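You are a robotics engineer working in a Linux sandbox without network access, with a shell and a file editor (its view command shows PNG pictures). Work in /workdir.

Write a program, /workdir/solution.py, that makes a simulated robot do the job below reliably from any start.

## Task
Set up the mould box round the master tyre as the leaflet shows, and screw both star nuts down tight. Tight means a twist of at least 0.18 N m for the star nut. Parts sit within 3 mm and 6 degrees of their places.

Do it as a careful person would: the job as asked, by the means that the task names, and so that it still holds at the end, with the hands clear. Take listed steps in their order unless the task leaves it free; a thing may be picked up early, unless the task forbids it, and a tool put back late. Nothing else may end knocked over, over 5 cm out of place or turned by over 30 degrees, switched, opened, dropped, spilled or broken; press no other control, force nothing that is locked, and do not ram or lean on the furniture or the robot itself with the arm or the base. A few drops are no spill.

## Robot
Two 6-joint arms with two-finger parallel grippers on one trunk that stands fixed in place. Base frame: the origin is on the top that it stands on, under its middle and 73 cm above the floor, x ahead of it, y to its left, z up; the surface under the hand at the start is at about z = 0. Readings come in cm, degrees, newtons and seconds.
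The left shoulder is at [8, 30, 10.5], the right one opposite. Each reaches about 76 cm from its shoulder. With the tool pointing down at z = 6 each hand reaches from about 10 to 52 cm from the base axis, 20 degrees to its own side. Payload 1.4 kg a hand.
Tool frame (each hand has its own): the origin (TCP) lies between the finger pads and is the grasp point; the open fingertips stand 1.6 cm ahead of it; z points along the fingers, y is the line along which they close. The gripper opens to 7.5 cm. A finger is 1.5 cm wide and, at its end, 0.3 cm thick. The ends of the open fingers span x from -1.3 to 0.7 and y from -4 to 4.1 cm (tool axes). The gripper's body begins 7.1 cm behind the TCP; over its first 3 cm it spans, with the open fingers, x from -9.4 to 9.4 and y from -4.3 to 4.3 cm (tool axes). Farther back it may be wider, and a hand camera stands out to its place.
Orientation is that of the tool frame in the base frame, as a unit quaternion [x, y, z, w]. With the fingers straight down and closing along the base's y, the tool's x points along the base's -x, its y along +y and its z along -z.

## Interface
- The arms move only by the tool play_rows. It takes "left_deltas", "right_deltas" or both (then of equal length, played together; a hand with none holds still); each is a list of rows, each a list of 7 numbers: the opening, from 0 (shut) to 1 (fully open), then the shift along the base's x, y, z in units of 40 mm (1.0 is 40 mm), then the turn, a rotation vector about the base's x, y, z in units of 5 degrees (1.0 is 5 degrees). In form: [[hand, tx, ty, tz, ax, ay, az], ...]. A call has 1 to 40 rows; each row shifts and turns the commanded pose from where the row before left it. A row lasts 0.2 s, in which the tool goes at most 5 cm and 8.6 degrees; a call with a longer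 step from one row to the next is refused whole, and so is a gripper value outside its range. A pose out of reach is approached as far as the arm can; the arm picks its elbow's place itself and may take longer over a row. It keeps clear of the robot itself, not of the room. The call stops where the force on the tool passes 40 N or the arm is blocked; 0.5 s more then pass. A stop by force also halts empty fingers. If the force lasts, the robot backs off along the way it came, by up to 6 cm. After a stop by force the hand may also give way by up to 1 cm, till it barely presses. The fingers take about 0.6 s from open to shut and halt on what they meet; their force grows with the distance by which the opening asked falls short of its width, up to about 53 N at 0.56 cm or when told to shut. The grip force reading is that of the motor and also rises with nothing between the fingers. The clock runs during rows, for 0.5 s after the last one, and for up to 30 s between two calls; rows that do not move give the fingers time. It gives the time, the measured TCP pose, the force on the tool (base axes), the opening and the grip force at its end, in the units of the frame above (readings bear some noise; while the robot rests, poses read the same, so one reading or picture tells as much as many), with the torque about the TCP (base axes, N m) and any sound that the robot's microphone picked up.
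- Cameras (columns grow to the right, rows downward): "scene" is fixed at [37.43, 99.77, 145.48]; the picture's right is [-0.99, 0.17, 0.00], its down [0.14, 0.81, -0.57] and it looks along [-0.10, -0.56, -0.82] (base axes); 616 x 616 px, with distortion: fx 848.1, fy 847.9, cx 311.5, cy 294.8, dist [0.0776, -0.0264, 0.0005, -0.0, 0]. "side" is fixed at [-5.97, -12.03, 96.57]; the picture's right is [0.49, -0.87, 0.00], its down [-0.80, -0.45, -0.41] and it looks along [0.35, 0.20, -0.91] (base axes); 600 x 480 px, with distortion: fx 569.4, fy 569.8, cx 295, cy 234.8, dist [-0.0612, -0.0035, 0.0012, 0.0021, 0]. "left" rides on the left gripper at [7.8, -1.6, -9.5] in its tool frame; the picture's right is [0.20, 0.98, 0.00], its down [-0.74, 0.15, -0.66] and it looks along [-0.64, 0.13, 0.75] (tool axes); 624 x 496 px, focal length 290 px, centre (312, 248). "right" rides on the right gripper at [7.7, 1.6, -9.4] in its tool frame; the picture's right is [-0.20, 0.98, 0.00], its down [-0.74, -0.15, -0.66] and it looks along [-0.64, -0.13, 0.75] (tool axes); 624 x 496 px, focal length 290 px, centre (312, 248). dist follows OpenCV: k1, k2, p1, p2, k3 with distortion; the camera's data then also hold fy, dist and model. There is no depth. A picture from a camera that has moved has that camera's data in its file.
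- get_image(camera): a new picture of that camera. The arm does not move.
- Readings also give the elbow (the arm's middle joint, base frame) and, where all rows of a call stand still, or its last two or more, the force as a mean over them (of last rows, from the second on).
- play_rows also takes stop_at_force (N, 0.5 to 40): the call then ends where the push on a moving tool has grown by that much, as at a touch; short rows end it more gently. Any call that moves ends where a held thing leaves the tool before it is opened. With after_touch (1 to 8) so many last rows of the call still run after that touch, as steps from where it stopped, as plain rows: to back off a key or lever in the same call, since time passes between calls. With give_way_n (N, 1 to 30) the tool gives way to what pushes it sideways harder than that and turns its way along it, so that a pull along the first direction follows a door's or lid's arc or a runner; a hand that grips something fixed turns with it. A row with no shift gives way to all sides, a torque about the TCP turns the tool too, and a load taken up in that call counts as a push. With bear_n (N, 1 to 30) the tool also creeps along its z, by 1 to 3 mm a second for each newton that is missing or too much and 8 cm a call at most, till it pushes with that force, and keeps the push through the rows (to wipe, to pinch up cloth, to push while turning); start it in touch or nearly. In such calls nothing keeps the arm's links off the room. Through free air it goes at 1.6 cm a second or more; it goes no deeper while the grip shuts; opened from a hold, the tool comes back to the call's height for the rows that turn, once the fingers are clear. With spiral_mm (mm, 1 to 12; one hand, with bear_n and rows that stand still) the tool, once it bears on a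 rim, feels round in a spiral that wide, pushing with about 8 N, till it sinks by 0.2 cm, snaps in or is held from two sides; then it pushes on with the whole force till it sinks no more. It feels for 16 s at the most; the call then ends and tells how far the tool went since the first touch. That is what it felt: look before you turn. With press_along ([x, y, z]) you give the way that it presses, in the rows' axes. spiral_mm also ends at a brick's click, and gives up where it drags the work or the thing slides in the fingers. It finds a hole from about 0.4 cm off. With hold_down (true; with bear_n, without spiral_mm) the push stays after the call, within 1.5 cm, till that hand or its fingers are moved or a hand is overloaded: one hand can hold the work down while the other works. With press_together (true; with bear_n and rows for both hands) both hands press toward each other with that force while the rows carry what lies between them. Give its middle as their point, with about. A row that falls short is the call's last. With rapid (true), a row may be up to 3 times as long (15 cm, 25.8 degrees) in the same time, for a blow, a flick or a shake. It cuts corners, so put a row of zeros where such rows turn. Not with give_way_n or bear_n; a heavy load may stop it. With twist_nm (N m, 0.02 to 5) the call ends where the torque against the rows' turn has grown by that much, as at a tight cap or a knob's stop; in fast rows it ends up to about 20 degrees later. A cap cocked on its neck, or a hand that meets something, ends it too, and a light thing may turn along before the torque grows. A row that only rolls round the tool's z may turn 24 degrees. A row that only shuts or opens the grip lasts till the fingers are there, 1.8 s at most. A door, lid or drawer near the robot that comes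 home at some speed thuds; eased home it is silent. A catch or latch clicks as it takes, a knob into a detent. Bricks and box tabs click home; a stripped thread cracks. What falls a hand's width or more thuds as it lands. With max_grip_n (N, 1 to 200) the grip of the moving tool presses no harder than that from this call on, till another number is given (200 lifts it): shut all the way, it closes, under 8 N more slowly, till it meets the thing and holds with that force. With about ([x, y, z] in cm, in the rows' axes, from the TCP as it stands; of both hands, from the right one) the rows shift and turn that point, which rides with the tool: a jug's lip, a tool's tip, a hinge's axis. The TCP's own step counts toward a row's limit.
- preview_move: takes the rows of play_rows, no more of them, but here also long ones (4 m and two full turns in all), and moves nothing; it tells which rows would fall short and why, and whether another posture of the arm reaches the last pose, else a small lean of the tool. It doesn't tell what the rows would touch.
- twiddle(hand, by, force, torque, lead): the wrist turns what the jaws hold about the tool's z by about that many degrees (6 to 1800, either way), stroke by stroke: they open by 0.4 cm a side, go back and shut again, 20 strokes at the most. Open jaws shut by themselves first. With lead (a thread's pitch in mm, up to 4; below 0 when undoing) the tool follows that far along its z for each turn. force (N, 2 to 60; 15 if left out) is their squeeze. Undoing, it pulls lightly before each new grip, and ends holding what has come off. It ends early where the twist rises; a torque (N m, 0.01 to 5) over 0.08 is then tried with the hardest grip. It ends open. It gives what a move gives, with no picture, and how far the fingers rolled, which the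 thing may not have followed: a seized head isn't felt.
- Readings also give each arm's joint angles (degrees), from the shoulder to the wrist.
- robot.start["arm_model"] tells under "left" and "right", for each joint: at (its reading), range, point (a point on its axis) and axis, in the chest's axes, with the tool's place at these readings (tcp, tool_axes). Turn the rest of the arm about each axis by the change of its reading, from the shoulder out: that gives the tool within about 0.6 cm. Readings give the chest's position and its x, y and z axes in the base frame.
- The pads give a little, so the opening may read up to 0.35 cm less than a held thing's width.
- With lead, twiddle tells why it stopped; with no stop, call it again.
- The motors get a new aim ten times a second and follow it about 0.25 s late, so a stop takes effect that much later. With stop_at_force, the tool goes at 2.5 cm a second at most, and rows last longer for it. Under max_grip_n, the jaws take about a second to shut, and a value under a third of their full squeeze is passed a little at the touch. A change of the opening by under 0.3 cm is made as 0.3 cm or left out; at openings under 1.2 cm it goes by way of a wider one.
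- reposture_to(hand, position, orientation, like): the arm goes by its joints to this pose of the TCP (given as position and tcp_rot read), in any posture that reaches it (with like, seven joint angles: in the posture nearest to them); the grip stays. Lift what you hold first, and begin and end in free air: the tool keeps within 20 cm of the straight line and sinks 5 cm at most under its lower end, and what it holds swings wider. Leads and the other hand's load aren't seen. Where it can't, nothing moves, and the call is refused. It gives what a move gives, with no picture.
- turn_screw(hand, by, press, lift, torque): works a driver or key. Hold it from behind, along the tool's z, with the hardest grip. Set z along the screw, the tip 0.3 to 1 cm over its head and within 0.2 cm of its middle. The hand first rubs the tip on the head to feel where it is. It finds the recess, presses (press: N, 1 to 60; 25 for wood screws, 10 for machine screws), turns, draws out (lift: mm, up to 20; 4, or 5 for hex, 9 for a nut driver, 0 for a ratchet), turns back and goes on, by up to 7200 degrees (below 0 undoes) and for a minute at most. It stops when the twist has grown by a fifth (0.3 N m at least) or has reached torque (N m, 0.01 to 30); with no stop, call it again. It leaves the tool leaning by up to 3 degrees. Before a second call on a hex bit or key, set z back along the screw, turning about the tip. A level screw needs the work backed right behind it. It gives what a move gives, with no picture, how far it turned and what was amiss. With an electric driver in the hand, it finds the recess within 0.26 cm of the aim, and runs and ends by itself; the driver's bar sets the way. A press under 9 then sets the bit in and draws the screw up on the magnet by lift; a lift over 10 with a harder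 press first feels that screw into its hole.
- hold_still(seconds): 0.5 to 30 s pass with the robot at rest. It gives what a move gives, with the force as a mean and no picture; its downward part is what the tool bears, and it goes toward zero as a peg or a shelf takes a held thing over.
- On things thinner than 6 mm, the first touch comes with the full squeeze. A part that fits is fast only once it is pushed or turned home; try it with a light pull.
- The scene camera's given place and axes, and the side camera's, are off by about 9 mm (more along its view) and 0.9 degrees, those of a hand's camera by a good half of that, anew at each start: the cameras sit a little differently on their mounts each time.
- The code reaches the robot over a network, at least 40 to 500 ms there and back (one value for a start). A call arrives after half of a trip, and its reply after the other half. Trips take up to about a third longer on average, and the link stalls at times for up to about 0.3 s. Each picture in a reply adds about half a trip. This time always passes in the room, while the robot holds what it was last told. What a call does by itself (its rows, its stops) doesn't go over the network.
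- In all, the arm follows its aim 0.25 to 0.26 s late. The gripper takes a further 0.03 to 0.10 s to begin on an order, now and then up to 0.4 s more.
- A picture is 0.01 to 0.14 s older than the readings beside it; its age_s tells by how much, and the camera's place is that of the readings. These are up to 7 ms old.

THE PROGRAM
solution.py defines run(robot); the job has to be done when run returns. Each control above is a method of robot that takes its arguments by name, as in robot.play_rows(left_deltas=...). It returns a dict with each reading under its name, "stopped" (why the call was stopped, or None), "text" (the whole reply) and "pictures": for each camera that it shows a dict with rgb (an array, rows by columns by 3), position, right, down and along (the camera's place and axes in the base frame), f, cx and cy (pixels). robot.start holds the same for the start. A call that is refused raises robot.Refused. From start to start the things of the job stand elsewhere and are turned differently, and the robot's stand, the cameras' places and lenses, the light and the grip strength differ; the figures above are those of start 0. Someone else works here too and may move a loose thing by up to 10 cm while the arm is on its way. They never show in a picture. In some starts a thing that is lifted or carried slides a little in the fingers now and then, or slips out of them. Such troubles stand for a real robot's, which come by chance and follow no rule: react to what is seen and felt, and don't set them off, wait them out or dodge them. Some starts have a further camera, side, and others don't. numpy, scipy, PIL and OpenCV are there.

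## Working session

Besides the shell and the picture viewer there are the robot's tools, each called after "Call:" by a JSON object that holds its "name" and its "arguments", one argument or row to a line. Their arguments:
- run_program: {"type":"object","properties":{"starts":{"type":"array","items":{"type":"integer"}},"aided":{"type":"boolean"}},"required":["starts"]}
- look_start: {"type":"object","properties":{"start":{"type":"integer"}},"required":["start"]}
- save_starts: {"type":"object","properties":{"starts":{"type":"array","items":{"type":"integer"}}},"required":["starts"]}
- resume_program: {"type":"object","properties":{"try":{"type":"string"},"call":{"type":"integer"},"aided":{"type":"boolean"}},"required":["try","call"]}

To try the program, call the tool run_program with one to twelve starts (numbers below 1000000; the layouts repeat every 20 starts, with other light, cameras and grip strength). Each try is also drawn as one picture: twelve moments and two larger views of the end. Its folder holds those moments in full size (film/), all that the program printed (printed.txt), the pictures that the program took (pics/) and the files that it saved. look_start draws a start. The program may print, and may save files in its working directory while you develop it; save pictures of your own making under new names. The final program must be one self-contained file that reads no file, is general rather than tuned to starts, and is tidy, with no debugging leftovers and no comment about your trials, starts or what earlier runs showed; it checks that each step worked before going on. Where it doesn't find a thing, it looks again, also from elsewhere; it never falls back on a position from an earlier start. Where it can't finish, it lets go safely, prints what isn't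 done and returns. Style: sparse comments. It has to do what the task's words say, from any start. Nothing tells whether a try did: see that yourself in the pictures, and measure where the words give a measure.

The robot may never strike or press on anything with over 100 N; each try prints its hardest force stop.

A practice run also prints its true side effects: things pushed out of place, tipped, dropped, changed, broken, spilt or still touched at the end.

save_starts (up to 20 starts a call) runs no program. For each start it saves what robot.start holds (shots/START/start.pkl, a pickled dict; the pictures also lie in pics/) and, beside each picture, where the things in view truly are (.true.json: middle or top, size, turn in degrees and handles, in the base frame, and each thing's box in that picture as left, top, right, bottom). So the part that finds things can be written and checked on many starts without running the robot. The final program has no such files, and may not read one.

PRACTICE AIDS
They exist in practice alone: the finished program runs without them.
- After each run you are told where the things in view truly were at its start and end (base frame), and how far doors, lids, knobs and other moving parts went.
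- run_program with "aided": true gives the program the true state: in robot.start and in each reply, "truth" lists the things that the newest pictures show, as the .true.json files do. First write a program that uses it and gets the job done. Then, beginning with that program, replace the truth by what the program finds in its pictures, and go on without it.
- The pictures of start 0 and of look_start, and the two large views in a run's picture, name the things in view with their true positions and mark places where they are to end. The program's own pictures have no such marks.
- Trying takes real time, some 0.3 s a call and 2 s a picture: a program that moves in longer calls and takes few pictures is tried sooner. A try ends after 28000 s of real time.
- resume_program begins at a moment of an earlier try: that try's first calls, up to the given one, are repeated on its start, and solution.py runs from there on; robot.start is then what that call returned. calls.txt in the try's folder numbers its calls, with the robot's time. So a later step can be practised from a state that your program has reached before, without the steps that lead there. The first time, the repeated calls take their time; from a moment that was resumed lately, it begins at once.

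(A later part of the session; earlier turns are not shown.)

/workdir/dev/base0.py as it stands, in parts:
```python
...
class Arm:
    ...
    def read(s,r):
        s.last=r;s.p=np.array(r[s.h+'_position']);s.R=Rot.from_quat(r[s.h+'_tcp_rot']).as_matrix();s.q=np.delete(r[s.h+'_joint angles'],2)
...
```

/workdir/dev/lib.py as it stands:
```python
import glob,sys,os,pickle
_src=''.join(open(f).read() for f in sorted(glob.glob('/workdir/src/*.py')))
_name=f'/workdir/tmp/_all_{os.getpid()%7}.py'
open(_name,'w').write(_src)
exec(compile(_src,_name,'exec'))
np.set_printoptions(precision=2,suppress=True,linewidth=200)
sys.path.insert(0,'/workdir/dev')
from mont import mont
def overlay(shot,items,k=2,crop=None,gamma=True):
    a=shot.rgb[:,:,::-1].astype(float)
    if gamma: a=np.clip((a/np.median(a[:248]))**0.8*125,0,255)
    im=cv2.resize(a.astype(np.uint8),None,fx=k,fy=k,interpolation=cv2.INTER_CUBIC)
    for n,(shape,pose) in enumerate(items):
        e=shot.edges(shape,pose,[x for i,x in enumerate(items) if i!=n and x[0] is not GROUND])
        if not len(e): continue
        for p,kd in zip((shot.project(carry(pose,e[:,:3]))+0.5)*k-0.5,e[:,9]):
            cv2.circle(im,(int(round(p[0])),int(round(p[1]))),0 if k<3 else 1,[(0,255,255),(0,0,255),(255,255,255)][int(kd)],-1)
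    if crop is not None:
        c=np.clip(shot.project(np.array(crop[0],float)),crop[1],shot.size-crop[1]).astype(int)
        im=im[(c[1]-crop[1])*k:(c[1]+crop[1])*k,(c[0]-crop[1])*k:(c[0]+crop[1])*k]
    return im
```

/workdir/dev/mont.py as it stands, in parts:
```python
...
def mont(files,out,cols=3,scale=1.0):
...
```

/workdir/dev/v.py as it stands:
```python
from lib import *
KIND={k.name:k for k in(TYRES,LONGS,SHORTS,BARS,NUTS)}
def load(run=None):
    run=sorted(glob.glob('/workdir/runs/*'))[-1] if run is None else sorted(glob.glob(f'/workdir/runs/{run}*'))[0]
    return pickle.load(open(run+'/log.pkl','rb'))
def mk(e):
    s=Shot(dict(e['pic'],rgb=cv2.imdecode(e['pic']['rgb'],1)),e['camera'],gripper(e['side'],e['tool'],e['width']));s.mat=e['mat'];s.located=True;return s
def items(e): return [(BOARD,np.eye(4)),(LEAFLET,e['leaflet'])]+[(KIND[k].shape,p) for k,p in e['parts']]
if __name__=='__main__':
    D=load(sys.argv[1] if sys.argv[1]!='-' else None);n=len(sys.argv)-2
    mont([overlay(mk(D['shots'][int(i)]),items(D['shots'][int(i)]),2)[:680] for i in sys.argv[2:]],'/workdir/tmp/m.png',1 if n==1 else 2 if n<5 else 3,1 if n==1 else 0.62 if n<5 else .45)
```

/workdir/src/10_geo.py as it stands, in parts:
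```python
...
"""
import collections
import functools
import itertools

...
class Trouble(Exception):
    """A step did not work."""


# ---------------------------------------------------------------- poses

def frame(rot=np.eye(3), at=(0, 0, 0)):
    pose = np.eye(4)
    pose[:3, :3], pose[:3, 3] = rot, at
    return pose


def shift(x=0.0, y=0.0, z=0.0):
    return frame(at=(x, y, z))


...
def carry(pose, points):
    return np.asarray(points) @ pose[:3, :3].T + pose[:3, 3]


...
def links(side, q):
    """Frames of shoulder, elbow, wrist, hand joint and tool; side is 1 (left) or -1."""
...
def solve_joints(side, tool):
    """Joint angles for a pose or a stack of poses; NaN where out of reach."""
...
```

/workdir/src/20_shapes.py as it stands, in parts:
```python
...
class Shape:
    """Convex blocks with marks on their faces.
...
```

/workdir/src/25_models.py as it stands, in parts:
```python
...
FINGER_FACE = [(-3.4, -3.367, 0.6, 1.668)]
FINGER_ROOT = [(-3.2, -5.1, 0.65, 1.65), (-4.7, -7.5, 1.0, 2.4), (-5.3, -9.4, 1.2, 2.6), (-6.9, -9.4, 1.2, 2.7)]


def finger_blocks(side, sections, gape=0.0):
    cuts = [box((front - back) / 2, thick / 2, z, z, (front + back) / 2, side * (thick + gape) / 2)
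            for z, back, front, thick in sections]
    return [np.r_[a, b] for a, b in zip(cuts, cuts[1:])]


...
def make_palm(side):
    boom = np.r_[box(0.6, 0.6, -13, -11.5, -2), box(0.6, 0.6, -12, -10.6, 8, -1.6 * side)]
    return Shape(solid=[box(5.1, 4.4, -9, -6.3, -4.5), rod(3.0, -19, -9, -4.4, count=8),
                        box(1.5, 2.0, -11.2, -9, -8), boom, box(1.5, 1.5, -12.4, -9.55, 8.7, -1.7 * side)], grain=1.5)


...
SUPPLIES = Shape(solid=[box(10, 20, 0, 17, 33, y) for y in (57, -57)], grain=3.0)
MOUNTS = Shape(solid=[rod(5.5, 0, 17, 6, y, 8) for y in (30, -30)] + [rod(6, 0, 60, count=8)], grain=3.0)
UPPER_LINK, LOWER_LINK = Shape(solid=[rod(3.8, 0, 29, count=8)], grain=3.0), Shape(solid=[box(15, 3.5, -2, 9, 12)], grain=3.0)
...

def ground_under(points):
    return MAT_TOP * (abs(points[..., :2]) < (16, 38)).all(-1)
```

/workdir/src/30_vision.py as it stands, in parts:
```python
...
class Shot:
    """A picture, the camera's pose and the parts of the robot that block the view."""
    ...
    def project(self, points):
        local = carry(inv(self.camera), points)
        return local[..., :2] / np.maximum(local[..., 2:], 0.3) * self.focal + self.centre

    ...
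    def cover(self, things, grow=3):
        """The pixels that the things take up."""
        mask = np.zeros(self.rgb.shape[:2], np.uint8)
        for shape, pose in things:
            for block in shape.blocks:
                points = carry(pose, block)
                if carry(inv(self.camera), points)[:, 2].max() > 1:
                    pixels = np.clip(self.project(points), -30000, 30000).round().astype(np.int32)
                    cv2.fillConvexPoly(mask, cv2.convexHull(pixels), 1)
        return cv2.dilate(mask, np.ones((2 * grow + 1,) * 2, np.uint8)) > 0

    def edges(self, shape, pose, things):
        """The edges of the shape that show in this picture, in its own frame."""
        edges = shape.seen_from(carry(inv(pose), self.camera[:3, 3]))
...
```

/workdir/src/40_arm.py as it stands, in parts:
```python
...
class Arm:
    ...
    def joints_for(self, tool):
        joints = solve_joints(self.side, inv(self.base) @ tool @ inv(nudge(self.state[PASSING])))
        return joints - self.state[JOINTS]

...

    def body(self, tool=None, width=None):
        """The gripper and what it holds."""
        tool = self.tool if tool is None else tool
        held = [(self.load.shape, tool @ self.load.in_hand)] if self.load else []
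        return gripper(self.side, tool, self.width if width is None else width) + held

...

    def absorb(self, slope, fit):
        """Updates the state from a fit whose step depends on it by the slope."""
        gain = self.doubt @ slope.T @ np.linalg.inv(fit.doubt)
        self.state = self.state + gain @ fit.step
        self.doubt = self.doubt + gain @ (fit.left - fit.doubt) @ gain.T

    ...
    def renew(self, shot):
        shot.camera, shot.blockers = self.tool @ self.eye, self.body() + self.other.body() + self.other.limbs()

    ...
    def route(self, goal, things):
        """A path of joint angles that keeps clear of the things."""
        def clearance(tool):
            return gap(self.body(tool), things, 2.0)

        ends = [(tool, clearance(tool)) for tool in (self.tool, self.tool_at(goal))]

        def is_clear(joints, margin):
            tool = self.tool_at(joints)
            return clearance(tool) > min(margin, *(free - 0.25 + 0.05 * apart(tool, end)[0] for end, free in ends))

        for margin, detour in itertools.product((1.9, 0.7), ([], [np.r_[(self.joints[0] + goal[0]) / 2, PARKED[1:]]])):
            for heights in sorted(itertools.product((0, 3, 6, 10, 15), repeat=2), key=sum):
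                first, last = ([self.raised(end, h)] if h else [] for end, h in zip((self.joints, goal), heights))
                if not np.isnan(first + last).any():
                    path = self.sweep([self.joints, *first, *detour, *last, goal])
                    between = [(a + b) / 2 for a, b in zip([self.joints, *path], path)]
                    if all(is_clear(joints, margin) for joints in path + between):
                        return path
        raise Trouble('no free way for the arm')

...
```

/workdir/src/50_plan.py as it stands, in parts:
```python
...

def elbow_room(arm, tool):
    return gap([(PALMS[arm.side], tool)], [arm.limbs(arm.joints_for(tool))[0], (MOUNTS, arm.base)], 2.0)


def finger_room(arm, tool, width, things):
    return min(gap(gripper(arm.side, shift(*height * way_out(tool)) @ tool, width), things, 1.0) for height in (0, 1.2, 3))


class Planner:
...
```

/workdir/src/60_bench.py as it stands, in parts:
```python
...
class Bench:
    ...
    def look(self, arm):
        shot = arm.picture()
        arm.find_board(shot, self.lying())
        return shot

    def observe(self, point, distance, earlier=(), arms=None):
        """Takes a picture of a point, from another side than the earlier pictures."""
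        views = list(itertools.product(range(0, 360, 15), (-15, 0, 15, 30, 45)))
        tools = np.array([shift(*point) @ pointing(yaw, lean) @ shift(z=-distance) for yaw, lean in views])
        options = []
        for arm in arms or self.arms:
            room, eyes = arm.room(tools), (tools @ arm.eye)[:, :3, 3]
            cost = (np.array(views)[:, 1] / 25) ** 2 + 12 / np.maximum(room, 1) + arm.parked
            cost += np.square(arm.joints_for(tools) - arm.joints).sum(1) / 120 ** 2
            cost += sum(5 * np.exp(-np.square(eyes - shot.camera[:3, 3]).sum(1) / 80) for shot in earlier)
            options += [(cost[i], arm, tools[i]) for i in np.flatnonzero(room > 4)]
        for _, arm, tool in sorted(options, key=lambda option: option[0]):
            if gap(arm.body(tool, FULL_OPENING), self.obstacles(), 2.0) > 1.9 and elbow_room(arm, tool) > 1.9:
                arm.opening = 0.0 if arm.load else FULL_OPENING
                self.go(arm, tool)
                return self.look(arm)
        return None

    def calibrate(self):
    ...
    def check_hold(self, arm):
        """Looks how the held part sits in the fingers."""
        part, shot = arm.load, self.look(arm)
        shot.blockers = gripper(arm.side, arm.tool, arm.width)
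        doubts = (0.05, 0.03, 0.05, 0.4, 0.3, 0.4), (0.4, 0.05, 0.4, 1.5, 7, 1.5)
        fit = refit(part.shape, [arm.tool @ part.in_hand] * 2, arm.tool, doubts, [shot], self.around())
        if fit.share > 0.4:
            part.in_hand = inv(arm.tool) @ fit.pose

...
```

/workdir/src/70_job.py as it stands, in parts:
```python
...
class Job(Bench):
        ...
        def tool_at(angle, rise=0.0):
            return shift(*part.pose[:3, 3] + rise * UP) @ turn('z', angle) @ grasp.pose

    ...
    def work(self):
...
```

View /workdir/tmp/m.png

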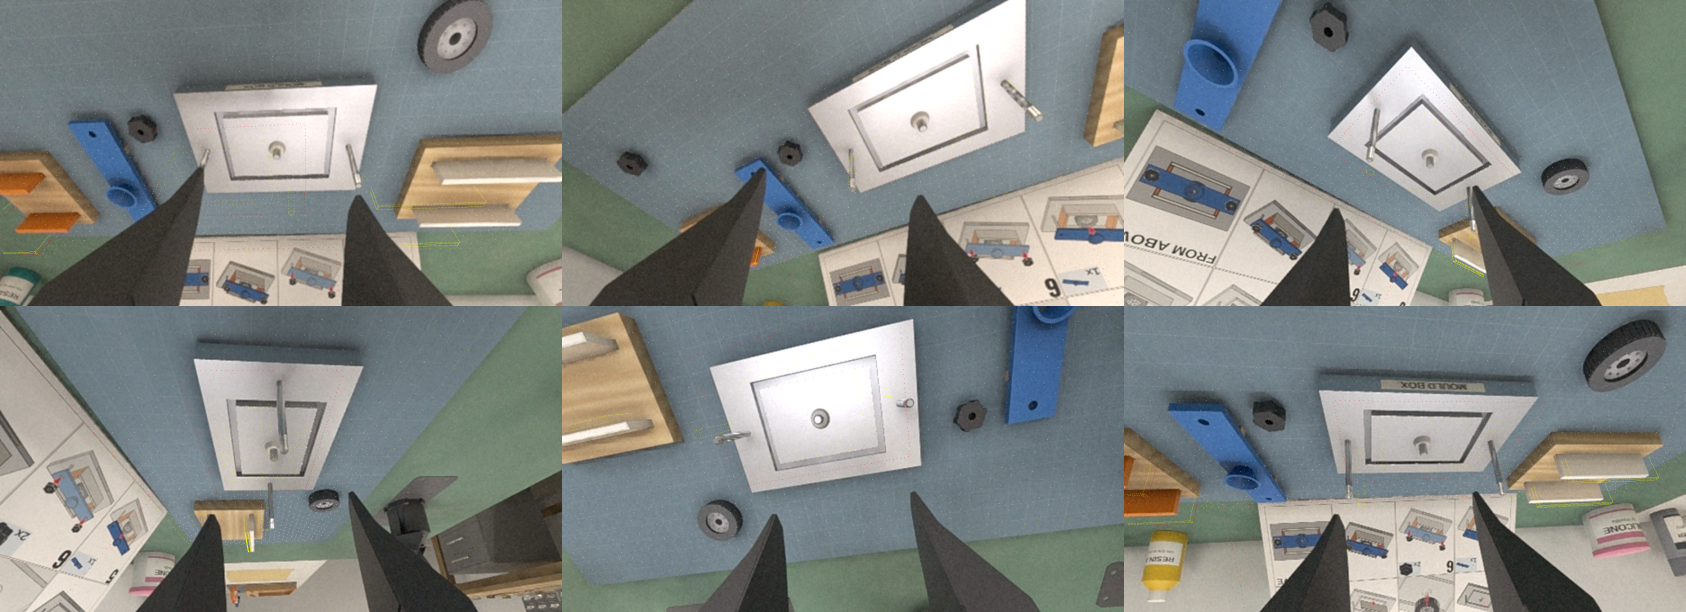

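```bash
cd /workdir/dev; cat mont.py; cat > t1.py <<'E'
from v import *
D=load('020')
out=[]
for i in (0,5,7,16,17,28):
    e=D['shots'][i];s=mk(e)
    base=shift(-31.2,-10.3)
    im=s.rgb[:,:,::-1].copy()
    for things,col in ((s.blockers,(0,0,255)),([(MOUNTS,base)],(0,255,0)),([(SUPPLIES,STILL)],(255,0,0)),([(LEAFLET,shift(16.2,y)) for y in(-7,7)],(255,0,255))):
        m=s.cover(things);im[m]=im[m]*0.6+np.array(col)*0.4
    out.append(im)
mont(out,'/workdir/tmp/m.png',3,0.8)
E
python t1.py
```

```text
import sys,cv2,numpy as np,glob,os
def mont(files,out,cols=3,scale=1.0):
    ims=[]
    for f in files:
        im=cv2.imread(f) if isinstance(f,str) else f
        if scale!=1: im=cv2.resize(im,None,fx=scale,fy=scale,interpolation=cv2.INTER_CUBIC if scale>1 else cv2.INTER_AREA)
        im=im.copy()
        if isinstance(f,str): cv2.putText(im,os.path.basename(f)[:-4],(4,16),0,0.5,(0,255,255),1)
        ims.append(im)
    H=max(i.shape[0] for i in ims);W=max(i.shape[1] for i in ims)
    rows=(len(ims)+cols-1)//cols
    M=np.zeros((rows*H,cols*W,3),np.uint8)
    for k,i in enumerate(ims): M[k//cols*H:k//cols*H+i.shape[0],k%cols*W:k%cols*W+i.shape[1]]=i
    cv2.imwrite(out,M)
if __name__=='__main__':
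    mont(sys.argv[3:],'/workdir/tmp/m.png',int(sys.argv[1]),float(sys.argv[2]))
```

View /workdir/tmp/m.png

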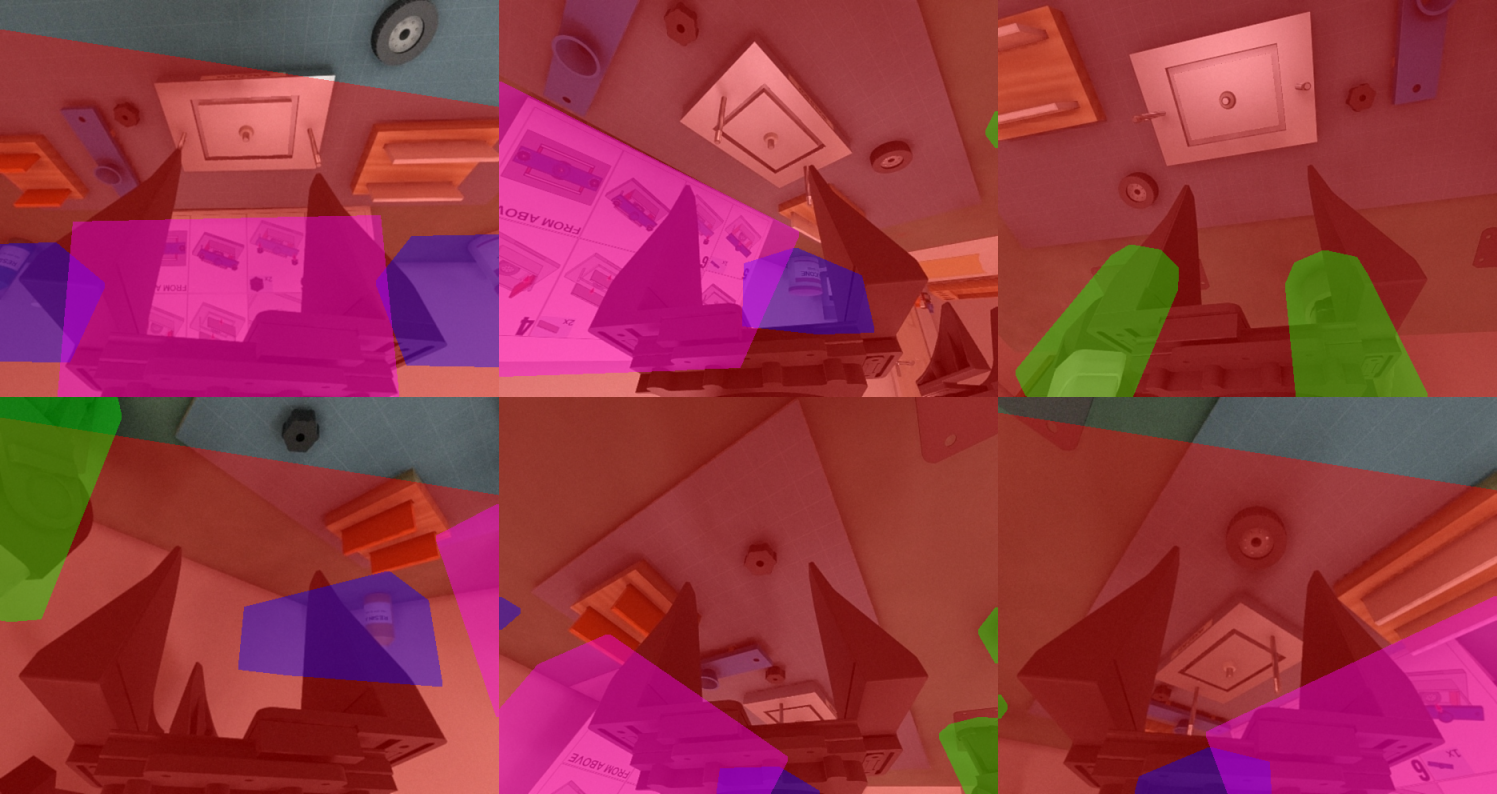

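```bash
cd /workdir; python - <<'E'
import re
p='src/30_vision.py';s=open(p).read()
old=s[s.index("            for block in shape.blocks:\n                points = carry(pose, block)"):s.index("        return cv2.dilate(mask")]
new='''            for block in shape.blocks:
                points = carry(pose, block)
                depth = carry(inv(self.camera), points)[:, 2] - 0.5
                front, back = points[depth > 0, None], points[depth <= 0]
                share = depth[depth > 0, None] / (depth[depth > 0, None] - depth[depth <= 0])
                points = np.r_[front[:, 0], (front + share[..., None] * (back - front)).reshape(-1, 3)]
                if len(points):
                    cv2.fillConvexPoly(mask, cv2.convexHull(self.project(points).round().astype(np.int32)), 1)
'''
s=s.replace(old,new);open(p,'w').write(s)
E
cd dev; python t1.py
```

```text
(no output)
```

View /workdir/tmp/m.png

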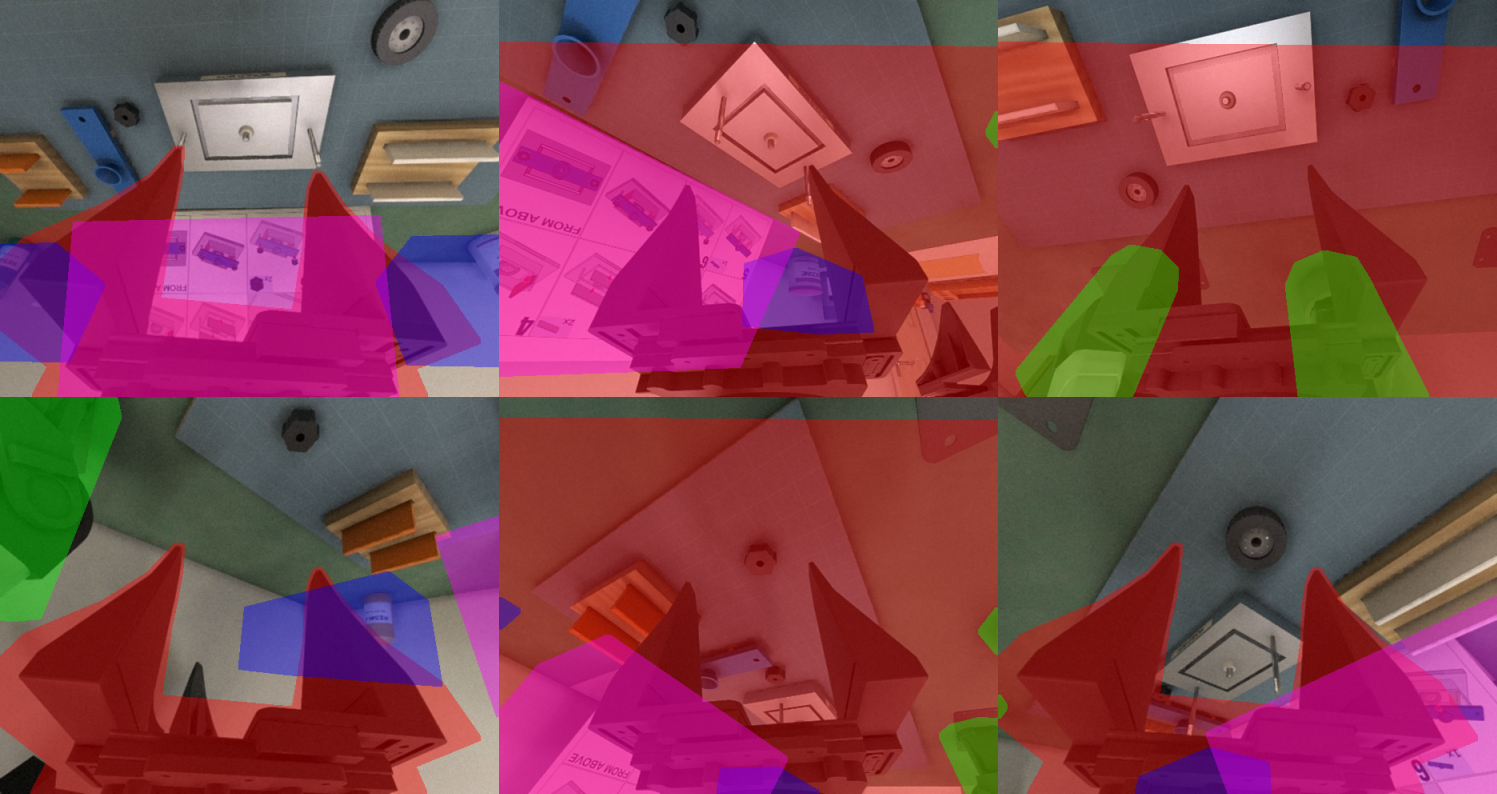

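```bash
cd /workdir/dev; cat > t2.py <<'E'
from v import *
D=load('020')
L=D['log']
for n in (122,123,124,125,126,127,190,191,192):
    k,a,r=L[n-1]
    print(n,k,[ (x,len(y)) for x,y in a.items() if 'delt' in x],'R',np.array(r['right_position']),np.array(r['right_joint angles']),np.array(r['right_elbow']),'L',np.array(r['left_position']),np.array(r['left_joint angles']))
E
python t2.py; ls ../runs/020*; ls ../runs/020*/film
```

```text
calls.txt
film
film.png
log.pkl
log.txt
pics
printed.txt
solution.py
00_0s.png
01_24s.png
02_53s.png
03_76s.png
04_106s.png
05_141s.png
06_183s.png
07_237s.png
08_295s.png
09_350s.png
10_436s.png
11_526s.pngTraceback (most recent call last):
  File "/workdir/dev/t2.py", line 6, in <module>
    print(n,k,[ (x,len(y)) for x,y in a.items() if 'delt' in x],'R',np.array(r['right_position']),np.array(r['right_joint angles']),np.array(r['right_elbow']),'L',np.array(r['left_position']),np.array(r['left_joint angles']))
                                                                             ~^^^^^^^^^^^^^^^^^^
KeyError: 'right_position'
```

```bash
cd /workdir/dev; cat > t2.py <<'E'
from v import *
D=load('020')
L=D['log']
for n in range(117,129):
    k,a,r=L[n-1]
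    if k=='get_image': continue
    print(n,k,[ (x,len(y)) for x,y in a.items() if 'delt' in x],'R',np.array(r['right_position']),np.array(r['right_joint angles']),np.array(r['right_elbow']),'L',np.array(r['left_position']),np.array(r['left_joint angles']))
k,a,r=L[124]
k0,a0,r0=[l for l in L[:124] if l[0]!='get_image'][-1]
p=frame(Rotation.from_quat(r0['right_tcp_rot']).as_matrix(),r0['right_position'])
for row in a['right_deltas'][::2]:
    row=np.array(row)
    p=frame(Rotation.from_rotvec(row[4:]*10,degrees=True).as_matrix()@p[:3,:3],p[:3,3]+row[1:4]*8)
    q=solve_joints(-1,p);print(p[:3,3],q,links(-1,q)[1][:3,3],links(-1,q)[2][:3,3])
E
python t2.py
```

```text
117 play_rows [('right_deltas', 12)] R [12.47 -7.55 16.39] [ 72.  -12.    0.  105.8  71.2  86.6  -2.2] [  4.9 -33.3  36.3] L [22.32 41.41 18.9 ] [-35.  -19.4   0.  105.2  77.5  90.   -0.2]
119 play_rows [('right_deltas', 8)] R [27.12  2.53 14.65] [55.8  9.3  0.  91.3 51.5 86.6 -2.3] [  9.47 -24.81  36.61] L [22.32 41.42 18.91] [-35.  -19.4   0.  105.2  77.5  90.   -0.2]
121 play_rows [('right_deltas', 6)] R [37.56  2.32 14.7 ] [ 41.9  25.8   0.   69.5  59.5  72.8 -27.6] [ 16.01 -21.    34.3 ] L [22.32 41.42 18.92] [-35.  -19.4   0.  105.2  77.5  90.   -0.2]
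123 play_rows [('right_deltas', 9)] R [17.84  6.1  16.15] [70.7 22.4  0.  68.6 75.7 90.3 11.4] [ 10.  -18.6  34.9] L [22.3  41.41 18.93] [-35.  -19.4   0.  105.2  77.5  90.   -0.2]
125 play_rows [('right_deltas', 7)] R [13.96 21.49 12.97] [ 87.1  32.3   0.   68.5  43.9 116.9  34.3] [  6.79 -13.9   32.82] L [22.3  41.41 18.93] [-35.  -19.4   0.  105.2  77.5  90.   -0.2]
127 play_rows [('right_deltas', 8)] R [24.21  6.5  14.58] [ 66.5  14.7   0.   84.7  55.6 105.9  33.9] [  9.49 -22.01  36.  ] L [22.28 41.4  18.94] [-35.  -19.4   0.  105.2  77.6  90.   -0.2]
[17.75 10.7  14.46] [75.3  25.65 68.43 66.46 98.17 17.74] [  9.41 -17.01  34.3 ] [15.72  7.04 38.54]
[16.95 15.35 13.19] [ 79.94  29.14  67.98  57.39 105.99  24.03] [  8.6  -15.37  33.56] [12.97  9.3  36.47]
[15.42 19.84 12.33] [ 84.57  32.69  67.34  48.41 113.75  30.37] [  7.54 -13.81  32.72] [ 9.92 11.24 34.36]
[13.2  23.98 11.87] [ 89.19  36.28  66.53  39.53 121.45  36.76] [  6.25 -12.38  31.78] [ 6.61 12.84 32.2 ]
```

View /workdir/runs/020_start0/film.png

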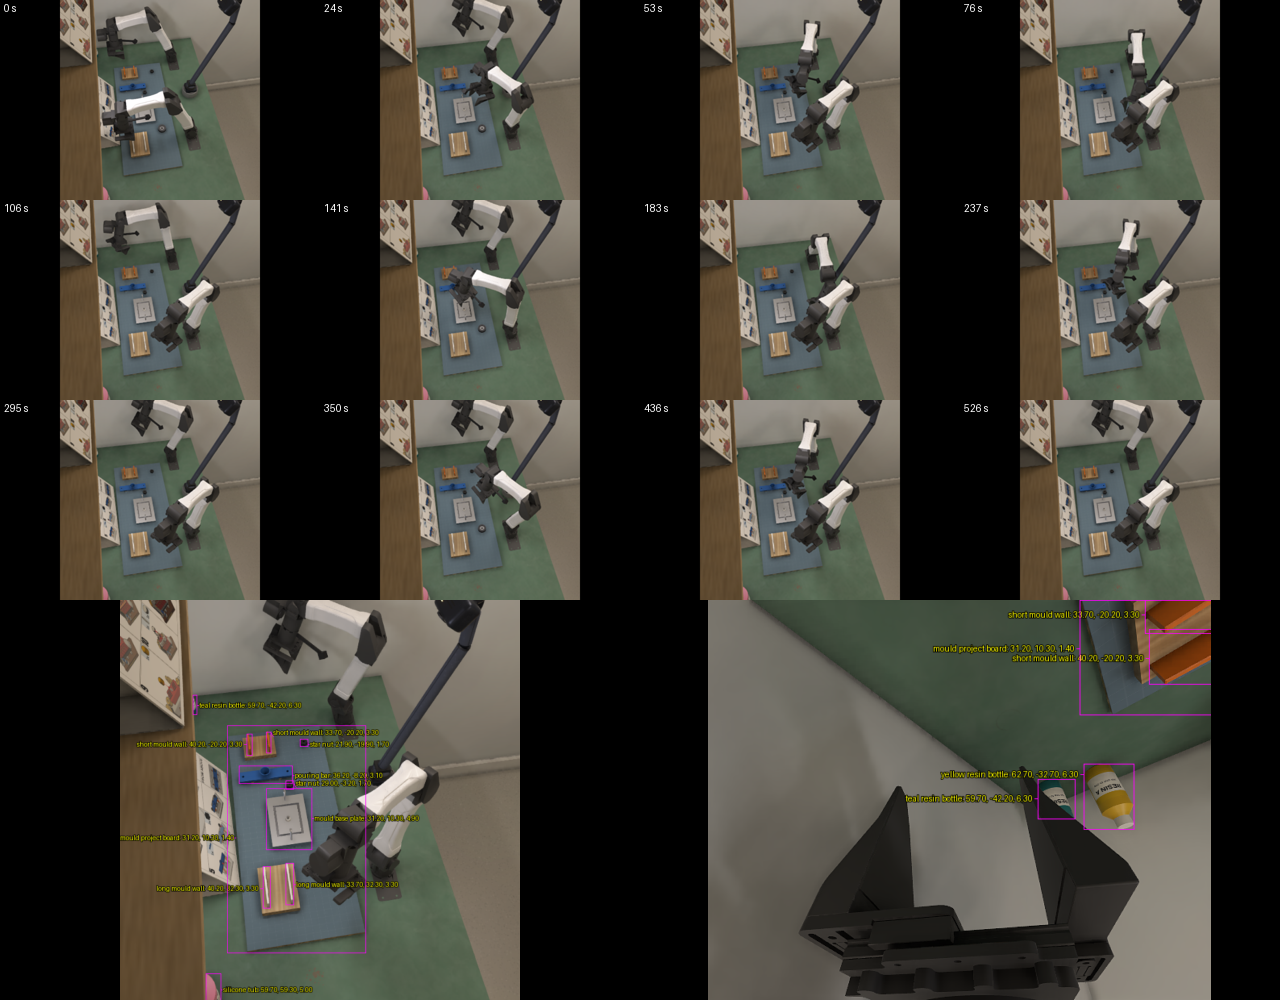

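```bash
cd /workdir/dev; cat > t3.py <<'E'
from lib import *
import json
ims=[]
for nm in('scene','side'):
    c=json.load(open(f'/workdir/start0/pics/000_{nm}.json'));im=cv2.imread(f'/workdir/shots/0/pics/000_{nm}.png') if os.path.exists(f'/workdir/shots/0/pics/000_{nm}.png') else cv2.imread(f'/workdir/start0/pics/000_{nm}.png')
    R=np.array([c['right'],c['down'],c['along']]);im=cv2.resize(im,None,fx=1.4,fy=1.4)
    for x,col in((0,(0,255,255)),(5,(0,0,255))):
      for z in range(0,70,5):
        l=R@(np.array([x,0,z])-c['position']);p=(l[:2]/l[2]*c['f']+(c['cx'],c['cy']))*1.4
        cv2.circle(im,tuple(p.astype(int)),2,col,-1)
    ims.append(im)
mont(ims,'/workdir/tmp/m.png',2,1)
E
python t3.py
```

```text
(no output)
```

View /workdir/tmp/m.png

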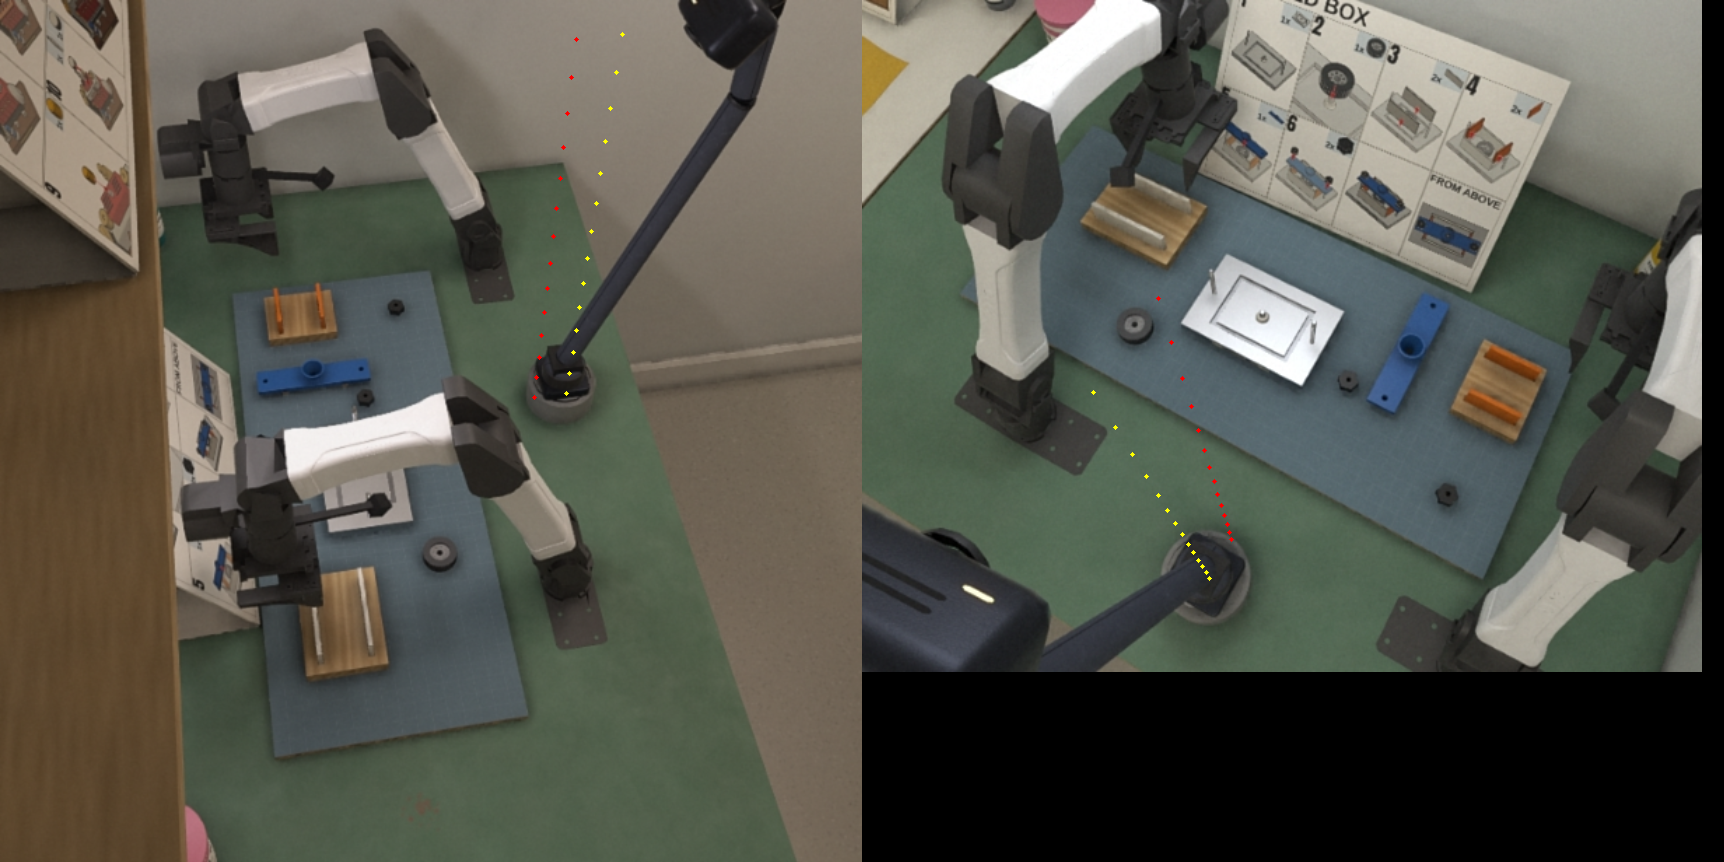

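```bash
cd /workdir; cat > dev/rep.py <<'E'
import glob
def rep(old,new,count=1):
    hits=[f for f in sorted(glob.glob('/workdir/src/*.py')) if old in open(f).read()]
    assert len(hits)==1,(len(hits),old)
    s=open(hits[0]).read()
    assert count==0 or s.count(old)==count,(s.count(old),old)
    open(hits[0],'w').write(s.replace(old,new))
def between(a,b,new):
    hits=[f for f in sorted(glob.glob('/workdir/src/*.py')) if a in open(f).read()]
    assert len(hits)==1,(len(hits),a)
    s=open(hits[0]).read();assert s.count(a)==1,a
    i=s.index(a);j=len(s) if b is None else s.index(b,i+1)
    open(hits[0],'w').write(s[:i]+new+s[j:])
E
cd dev; python - <<'E'
from rep import *
rep('''    """A step did not work."""
''','''    """A step did not work."""


class NoWay(Trouble):
    """There is no free way to a pose."""
''')
between("MOUNTS = Shape(","def ground_under",'''MOUNTS = Shape(solid=[rod(5.5, 0, 17, 6, y, 8) for y in (30, -30)] + [rod(6, 0, 20, count=8)], grain=3.0)
LIMBS = [Shape(solid=[block], grain=3.0) for block in (rod(3.8, 0, 29, count=8), box(16, 4, -3, 10, 11), box(6, 3.5, -11, 3, 3))]
FINGERS = {side: Shape(solid=finger_blocks(side, FINGER_TIP + FINGER_ROOT), grain=0.4) for side in (1, -1)}
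PALMS, RAIL = {side: make_palm(side) for side in (1, -1)}, Shape(solid=[RAIL_BLOCK], grain=3.0)


def fingers(tool, width):
    return [(FINGERS[s], tool @ shift(y=s * width / 2)) for s in (1, -1)]


def gripper(side, tool, width):
    return fingers(tool, width) + [(PALMS[side], tool)]


''')
rep("Shape(solid=[box(5.1, 4.4, -9, -6.3, -4.5), rod(3.0","Shape(solid=[RAIL_BLOCK, rod(3.0")
rep("(-6.9, -9.4, 1.2, 2.7)]\n","(-6.9, -9.4, 1.2, 2.7)]\nRAIL_BLOCK = box(5.1, 4.4, -9, -6.3, -4.5)\n")
between("    def body(self","    def absorb",'''    def held(self, tool):
        return [(self.load.shape, tool @ self.load.in_hand)] if self.load else []

    def body(self, tool=None, width=None):
        """The gripper and what it holds."""
        tool = self.tool if tool is None else tool
        return gripper(self.side, tool, self.width if width is None else width) + self.held(tool)

    def limbs(self, joints=None):
        frames = links(self.side, self.joints if joints is None else joints)
        return [(limb, self.base @ pose) for limb, pose in zip(LIMBS, frames)]

    def blockers(self):
        """What the robot puts in the view of the hand's camera."""
        return fingers(self.tool, self.width) + [(RAIL, self.tool)] + self.other.body() + self.other.limbs()

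    # Calibration

    def picture(self):
        shot = Shot(self.robot.get_image(camera=self.name)['pictures'][self.name], self.eye, [])
        self.renew(shot)
        return shot

''')
rep("shot.camera, shot.blockers = self.tool @ self.eye, self.body() + self.other.body() + self.other.limbs()","shot.camera, shot.blockers = self.tool @ self.eye, self.blockers() + self.held(self.tool)")
rep("shot.blockers = gripper(arm.side, arm.tool, arm.width)","shot.blockers = arm.blockers()")
between("def elbow_room","def finger_room",'''def elbow_room(arm, tool):
    """The room that the robot leaves itself, with the other arm parked."""
    palm, limbs = (PALMS[arm.side], tool), arm.limbs(arm.joints_for(tool))
    parked = arm.other.limbs(PARKED) + gripper(-arm.side, arm.other.tool_at(PARKED), FULL_OPENING)
    return min(gap([palm], [limbs[0], (MOUNTS, arm.base)], 2.0), gap([palm, *limbs[1:]], parked, 6.0) - 4)


''')
rep("raise Trouble('no free way for the arm')","raise NoWay('no free way for the arm')")
rep('''                arm.opening = 0.0 if arm.load else FULL_OPENING
                self.go(arm, tool)
                return self.look(arm)
''','''                arm.opening = 0.0 if arm.load else FULL_OPENING
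                with contextlib.suppress(NoWay):
                    self.go(arm, tool)
                    return self.look(arm)
''')
rep("import collections\n","import collections\nimport contextlib\n")
E
sed -i "s/gripper(e\['side'\],e\['tool'\],e\['width'\]))/fingers(e['tool'],e['width'])+[(RAIL,e['tool'])])/" v.py; python t1.py
```

```text
(no output)
```

Call:
{"name": "run_program", "arguments": {
  "starts": [0],
  "aided": true
}}

```text
start 0: the program ran to its end; ended at 323 s after 195 calls; force stops 0; side effects: long wall is still touched; picture: runs/021_start0/film.png
truly, at the start (base frame, cm): master tyre middle [22.5, 24.4, 1.8], turned 23.0 degrees; long mould wall middle [33.7, 32.3, 3.3], turned -90.0 degrees; short mould wall middle [33.7, -20.2, 3.3], turned -90.0 degrees; long mould wall middle [40.2, 32.3, 3.3], turned -90.0 degrees; short mould wall middle [40.2, -20.2, 3.3], turned -90.0 degrees; pouring bar middle [36.2, -8.2, 3.1], turned 0.0 degrees; star nut middle [29.0, -3.2, 1.7], turned -19.0 degrees; star nut middle [21.9, -19.9, 1.7], turned -81.0 degrees; mould base plate middle [31.2, 10.3, 4.9], turned -90.0 degrees; mould project board middle [31.2, 10.3, 1.4], turned -90.0 degrees; yellow resin bottle middle [62.7, -32.7, 6.3], turned -98.0 degrees; teal resin bottle middle [59.7, -42.2, 6.3], turned -118.0 degrees; mould leaflet middle [57.8, 9.5, 13.3], turned -88.0 degrees; silicone tub middle [59.7, 59.3, 5.0], turned -76.0 degrees
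truly, at the end (base frame, cm): master tyre middle [31.2, 10.3, 4.1], turned -71.0 degrees; long mould wall middle [34.9, 10.3, 4.3], turned 90.0 degrees; short mould wall middle [33.7, -20.2, 3.3], turned -90.0 degrees; long mould wall middle [22.2, 42.0, 17.2], turned 36.0 degrees; short mould wall middle [40.2, -20.2, 3.3], turned -90.0 degrees; pouring bar middle [36.2, -8.2, 3.1], turned 0.0 degrees; star nut middle [29.0, -3.2, 1.7], turned -19.0 degrees; star nut middle [21.9, -19.9, 1.7], turned -80.0 degrees; mould base plate middle [31.2, 10.3, 4.9], turned -90.0 degrees; mould project board middle [31.2, 10.3, 1.4], turned -90.0 degrees; teal resin bottle middle [59.7, -42.2, 6.3], turned -118.0 degrees; yellow resin bottle middle [62.7, -32.7, 6.3], turned -98.0 degrees; silicone tub middle [59.7, 59.3, 5.0], turned -76.0 degrees
```

```bash
cd /workdir; cat runs/021*/log.txt | cut -c1-200 | head -90
```

```text
   0    0s  calibrate 
   5    8s   look: #0 left True v10.52 sh0.98 n694 st2 
  15   32s   look: #4 right True v2.61 sh0.98 n696 st1 
  24   48s  fit_blobs: bar #7,8 sh0.91 n493 (5.03 -18.49 1.85) yaw180 tilt0.2 TRUE (5.00 -18.50 1.85) yaw0 tilt0 
  26   52s  fit_blobs: nut #7,9 sh0.84 n143 (-9.28 -30.23 1.69) yaw-52 tilt15.0 TRUE (-9.30 -30.20 1.70) yaw-81 tilt0 
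  28   55s  fit_blobs: nut #7,10 sh0.48 n108 (-2.23 -13.38 2.19) yaw-140 tilt77.6 TRUE (-2.20 -13.50 1.70) yaw-19 tilt0 
  28   55s  identify: REJECT nut #7 (-1.91 -13.14 1.60) 
  35   74s  fit_blobs: tyre #12,13 sh0.79 n223 (-8.69 14.10 1.75) yaw175 tilt179.9 TRUE (-8.70 14.10 1.80) yaw23 tilt0 
  48  110s  identify: REJECT nut #17 (-23.17 -29.21 1.60) [5.7s]
  55  127s  look: #21 left False v0.21 sh0.00 n31 st0 
  55  127s  find_leaflet: (16.20 -7.00 0.00) yaw0 tilt0.0 n=2 TRUE (26.60 -0.80 13.30) yaw-88 tilt0 
  55  127s  first_move: tyre left w4.6 lean0/0 -> (0.00 0.00 4.05) yaw-100 tilt0.0 checks46 
  55  127s  take tyre
  57  132s   locate: True #22 sh0.62 n99/sh0.62 n99 (0.01 -0.00 -0.00 -0.02 -0.03 -0.04) (-8.68 14.10 1.75) yaw-45 tilt0.0 TRUE (-8.70 14.10 1.80) yaw23 tilt0 
  59  134s   locate: True #23 sh0.73 n104/sh0.73 n104 (-0.01 -0.00 0.01 -0.04 -0.03 0.05) (-8.69 14.10 1.76) yaw-45 tilt0.0 TRUE (-8.70 14.10 1.80) yaw23 tilt0 
  68  146s   check_hold: #24 sh0.70 n84/sh0.70 n84 (0.01 -0.00 0.02 -0.03 0.09 0.00) (-8.84 14.11 4.70) yaw-45 tilt0.1 TRUE (-8.90 14.10 4.70) yaw23 tilt0 
  68  146s  first_move: tyre left w4.3 lean0/0 -> (0.00 0.00 4.05) yaw-140 tilt0.0 checks11 
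  68  146s  place tyre
  70  152s   check_hold: #25 sh0.76 n94/sh0.78 n95 (0.00 0.00 0.00 -0.01 0.05 -0.00) (0.27 0.04 7.67) yaw-139 tilt0.4 TRUE (0.30 0.00 7.70) yaw-71 tilt0 
  72  154s   check_hold: #26 sh0.74 n94/sh0.74 n94 (-0.00 0.00 0.01 -0.04 0.08 0.00) (0.02 -0.04 6.28) yaw-140 tilt0.1 TRUE (0.00 0.00 6.30) yaw-72 tilt0 
  85  169s   push: stop at -0.07 (want -0.30) err (0.00 -0.00 -0.07 -0.03 0.05 0.01) [9.7s]
  88  174s  inspect 
  92  182s      tyre #27,28 sh0.92 n234/sh0.93 n235  (0.04 -0.00 4.04) yaw0 tilt0.1 TRUE (0.00 0.00 4.10) yaw-72 tilt0
  92  182s  first_move: long wall left w0.6 lean10/10 -> (3.70 0.00 4.30) yaw-90 tilt0.0 checks4 
  92  182s  take long wall
  94  187s   locate: True #29 sh0.55 n155/sh0.54 n194 LOOSE(-0.21 0.09 0.12 -1.94 5.26 0.22) (2.34 22.09 3.42) yaw90 tilt5.6 TRUE (2.50 22.00 3.30) yaw-90 tilt0 
  96  189s   locate: True #30 sh0.69 n253/sh0.69 n257 (0.21 -0.09 0.05 -0.05 0.04 -0.16) (2.56 22.00 3.35) yaw90 tilt0.1 TRUE (2.50 22.00 3.30) yaw-90 tilt0 
 108  204s   check_hold: #31 sh0.80 n185/sh0.80 n181 (-0.08 -0.01 -0.04 0.22 0.10 -0.17) (2.43 21.99 6.26) yaw90 tilt0.0 TRUE (2.40 22.00 6.20) yaw-90 tilt0 
 108  204s  first_move: long wall left w0.6 lean10/10 -> (3.70 0.00 4.30) yaw-90 tilt0.0 checks1 
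 108  204s  place long wall
 110  213s   check_hold: #32 sh0.79 n179/sh0.80 n177 (-0.01 0.00 -0.01 -0.14 -0.13 -0.06) (3.81 0.14 7.36) yaw-89 tilt0.2 TRUE (3.80 0.10 7.30) yaw91 tilt0 
 113  216s   check_hold: #33 sh0.82 n182/sh0.82 n182 (0.00 0.01 -0.01 -0.06 -0.03 -0.11) (3.68 -0.00 6.00) yaw-90 tilt0.1 TRUE (3.70 0.00 5.90) yaw90 tilt0 
 127  232s   push: stop at 0.08 (want -0.30) err (0.03 0.03 0.08 0.18 -0.09 -0.16) [4.9s]
 130  236s  first_move: long wall left w0.6 lean0/0 -> (-3.70 0.00 4.30) yaw-90 tilt0.0 checks4 
 130  236s  take long wall
 132  239s   locate: True #34 sh0.52 n143/sh0.56 n206 LOOSE(0.16 -0.41 0.07 7.29 -4.46 0.26) (9.21 21.59 3.37) yaw-89 tilt8.5 TRUE (9.00 22.00 3.30) yaw-90 tilt0 
 134  241s   locate: True #35 sh0.63 n178/sh0.72 n276 LOOSE(-0.23 0.14 0.14 -0.71 5.02 1.19) (8.98 21.73 3.51) yaw-89 tilt6.7 TRUE (9.00 22.00 3.30) yaw-90 tilt0 
 144  254s   check_hold: #36 sh0.61 n123/sh0.82 n174 LOOSE(0.61 -0.02 0.04 -0.09 -6.48 0.04) (9.09 22.00 6.29) yaw-89 tilt1.3 TRUE (9.10 22.00 6.10) yaw-89 tilt1 
 144  254s  first_move: long wall left w0.6 lean0/-7 -> (-3.70 0.00 4.30) yaw-90 tilt0.0 checks1 
 144  254s  place long wall
 146  264s   check_hold: #37 sh0.76 n161/sh0.79 n202 LOOSE(0.02 -0.03 0.10 2.16 -3.91 0.25) (-3.77 -0.07 7.21) yaw-89 tilt4.6 TRUE (-3.60 0.00 6.90) yaw-89 tilt3 
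 146  264s  first_move: long wall left w0.6 lean-5/-11 -> (-3.70 0.00 4.30) yaw-90 tilt0.0 checks1 
 146  264s  place long wall
 148  265s   check_hold: #38 sh0.79 n204/sh0.81 n207 (-0.00 -0.00 -0.00 0.55 0.02 0.07) (-3.60 -0.18 6.86) yaw-90 tilt0.9 TRUE (-3.40 -0.10 6.60) yaw-90 tilt2 
 152  269s   check_hold: #39 sh0.82 n213/sh0.83 n215 (-0.01 -0.00 -0.01 0.67 -0.09 0.10) (-3.78 -0.10 5.82) yaw-90 tilt0.5 TRUE (-3.60 0.00 5.60) yaw-90 tilt3 
 158  276s   push: stop at 1.11 (want 0.45) err (0.04 -0.04 1.11 0.37 -0.29 0.14) 
 160  278s   check_hold: #40 sh0.83 n215/sh0.84 n218 (0.00 -0.01 -0.00 0.26 -0.21 0.18) (-3.79 -0.01 5.75) yaw-90 tilt0.4 TRUE (-3.60 0.10 5.50) yaw-90 tilt4 
 164  283s   push: stop at 1.17 (want 0.45) err (0.02 0.01 1.17 -0.02 -0.08 0.08) 
 166  285s   check_hold: #41 sh0.74 n190/sh0.84 n222 LOOSE(0.04 -0.03 -0.20 2.14 -1.78 0.61) (-3.75 -0.15 6.10) yaw-90 tilt2.8 TRUE (-3.40 0.00 5.70) yaw-89 tilt4 
 171  291s   push: stop at 1.49 (want 0.45) err (-0.02 -0.05 1.49 -0.01 -0.18 0.02) 
 173  292s   check_hold: #42 sh0.82 n219/sh0.81 n224 (-0.00 -0.02 -0.02 1.41 0.05 0.36) (-3.77 -0.16 5.91) yaw-90 tilt1.6 TRUE (-3.40 0.00 5.50) yaw-89 tilt7 
 177  297s   push: stop at 1.45 (want 0.45) err (0.08 0.03 1.44 0.14 -0.35 0.02) 
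 179  298s   check_hold: #43 sh0.77 n214/sh0.79 n217 (-0.01 -0.01 -0.01 1.05 -0.05 0.23) (-3.83 0.05 5.96) yaw-90 tilt1.1 TRUE (-3.30 0.20 5.50) yaw-89 tilt8 
 183  304s   push: stop at 1.49 (want 0.45) err (0.00 0.02 1.49 -0.15 -0.13 -0.11) 
 185  305s   check_hold: #44 sh0.69 n193/sh0.80 n221 LOOSE(0.05 -0.06 -0.35 3.30 -1.14 0.79) (-3.78 0.08 6.25) yaw-90 tilt3.6 TRUE (-3.10 0.30 5.50) yaw-89 tilt9 
 189  310s   push: stop at 1.83 (want 0.45) err (-0.01 0.04 1.83 0.01 -0.19 0.11) 
 192  313s   push: stop at 1.79 (want -0.30) err (0.12 -0.02 1.79 0.39 -0.24 0.04) 
Trouble: the long wall does not go into its place
Trouble: no way to move the long wall
Trouble: no way to move the long wall
Trouble: no way to move the long wall
Trouble: no way to move the long wall
Trouble: no way to move the long wall
Trouble: no way to move the long wall
Trouble: no way to move the long wall
Trouble: no way to move the long wall
Trouble: no way to move the long wall
Trouble: no way to move the long wall
Trouble: no way to move the long wall
Trouble: no way to move the long wall
Trouble: no way to move the long wall
Trouble: no way to move the long wall
 195  323s  END real 287s
```

```bash
cd /workdir/dev; python v.py 021 34 35 36 38 41 44
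```

```text
(no output)
```

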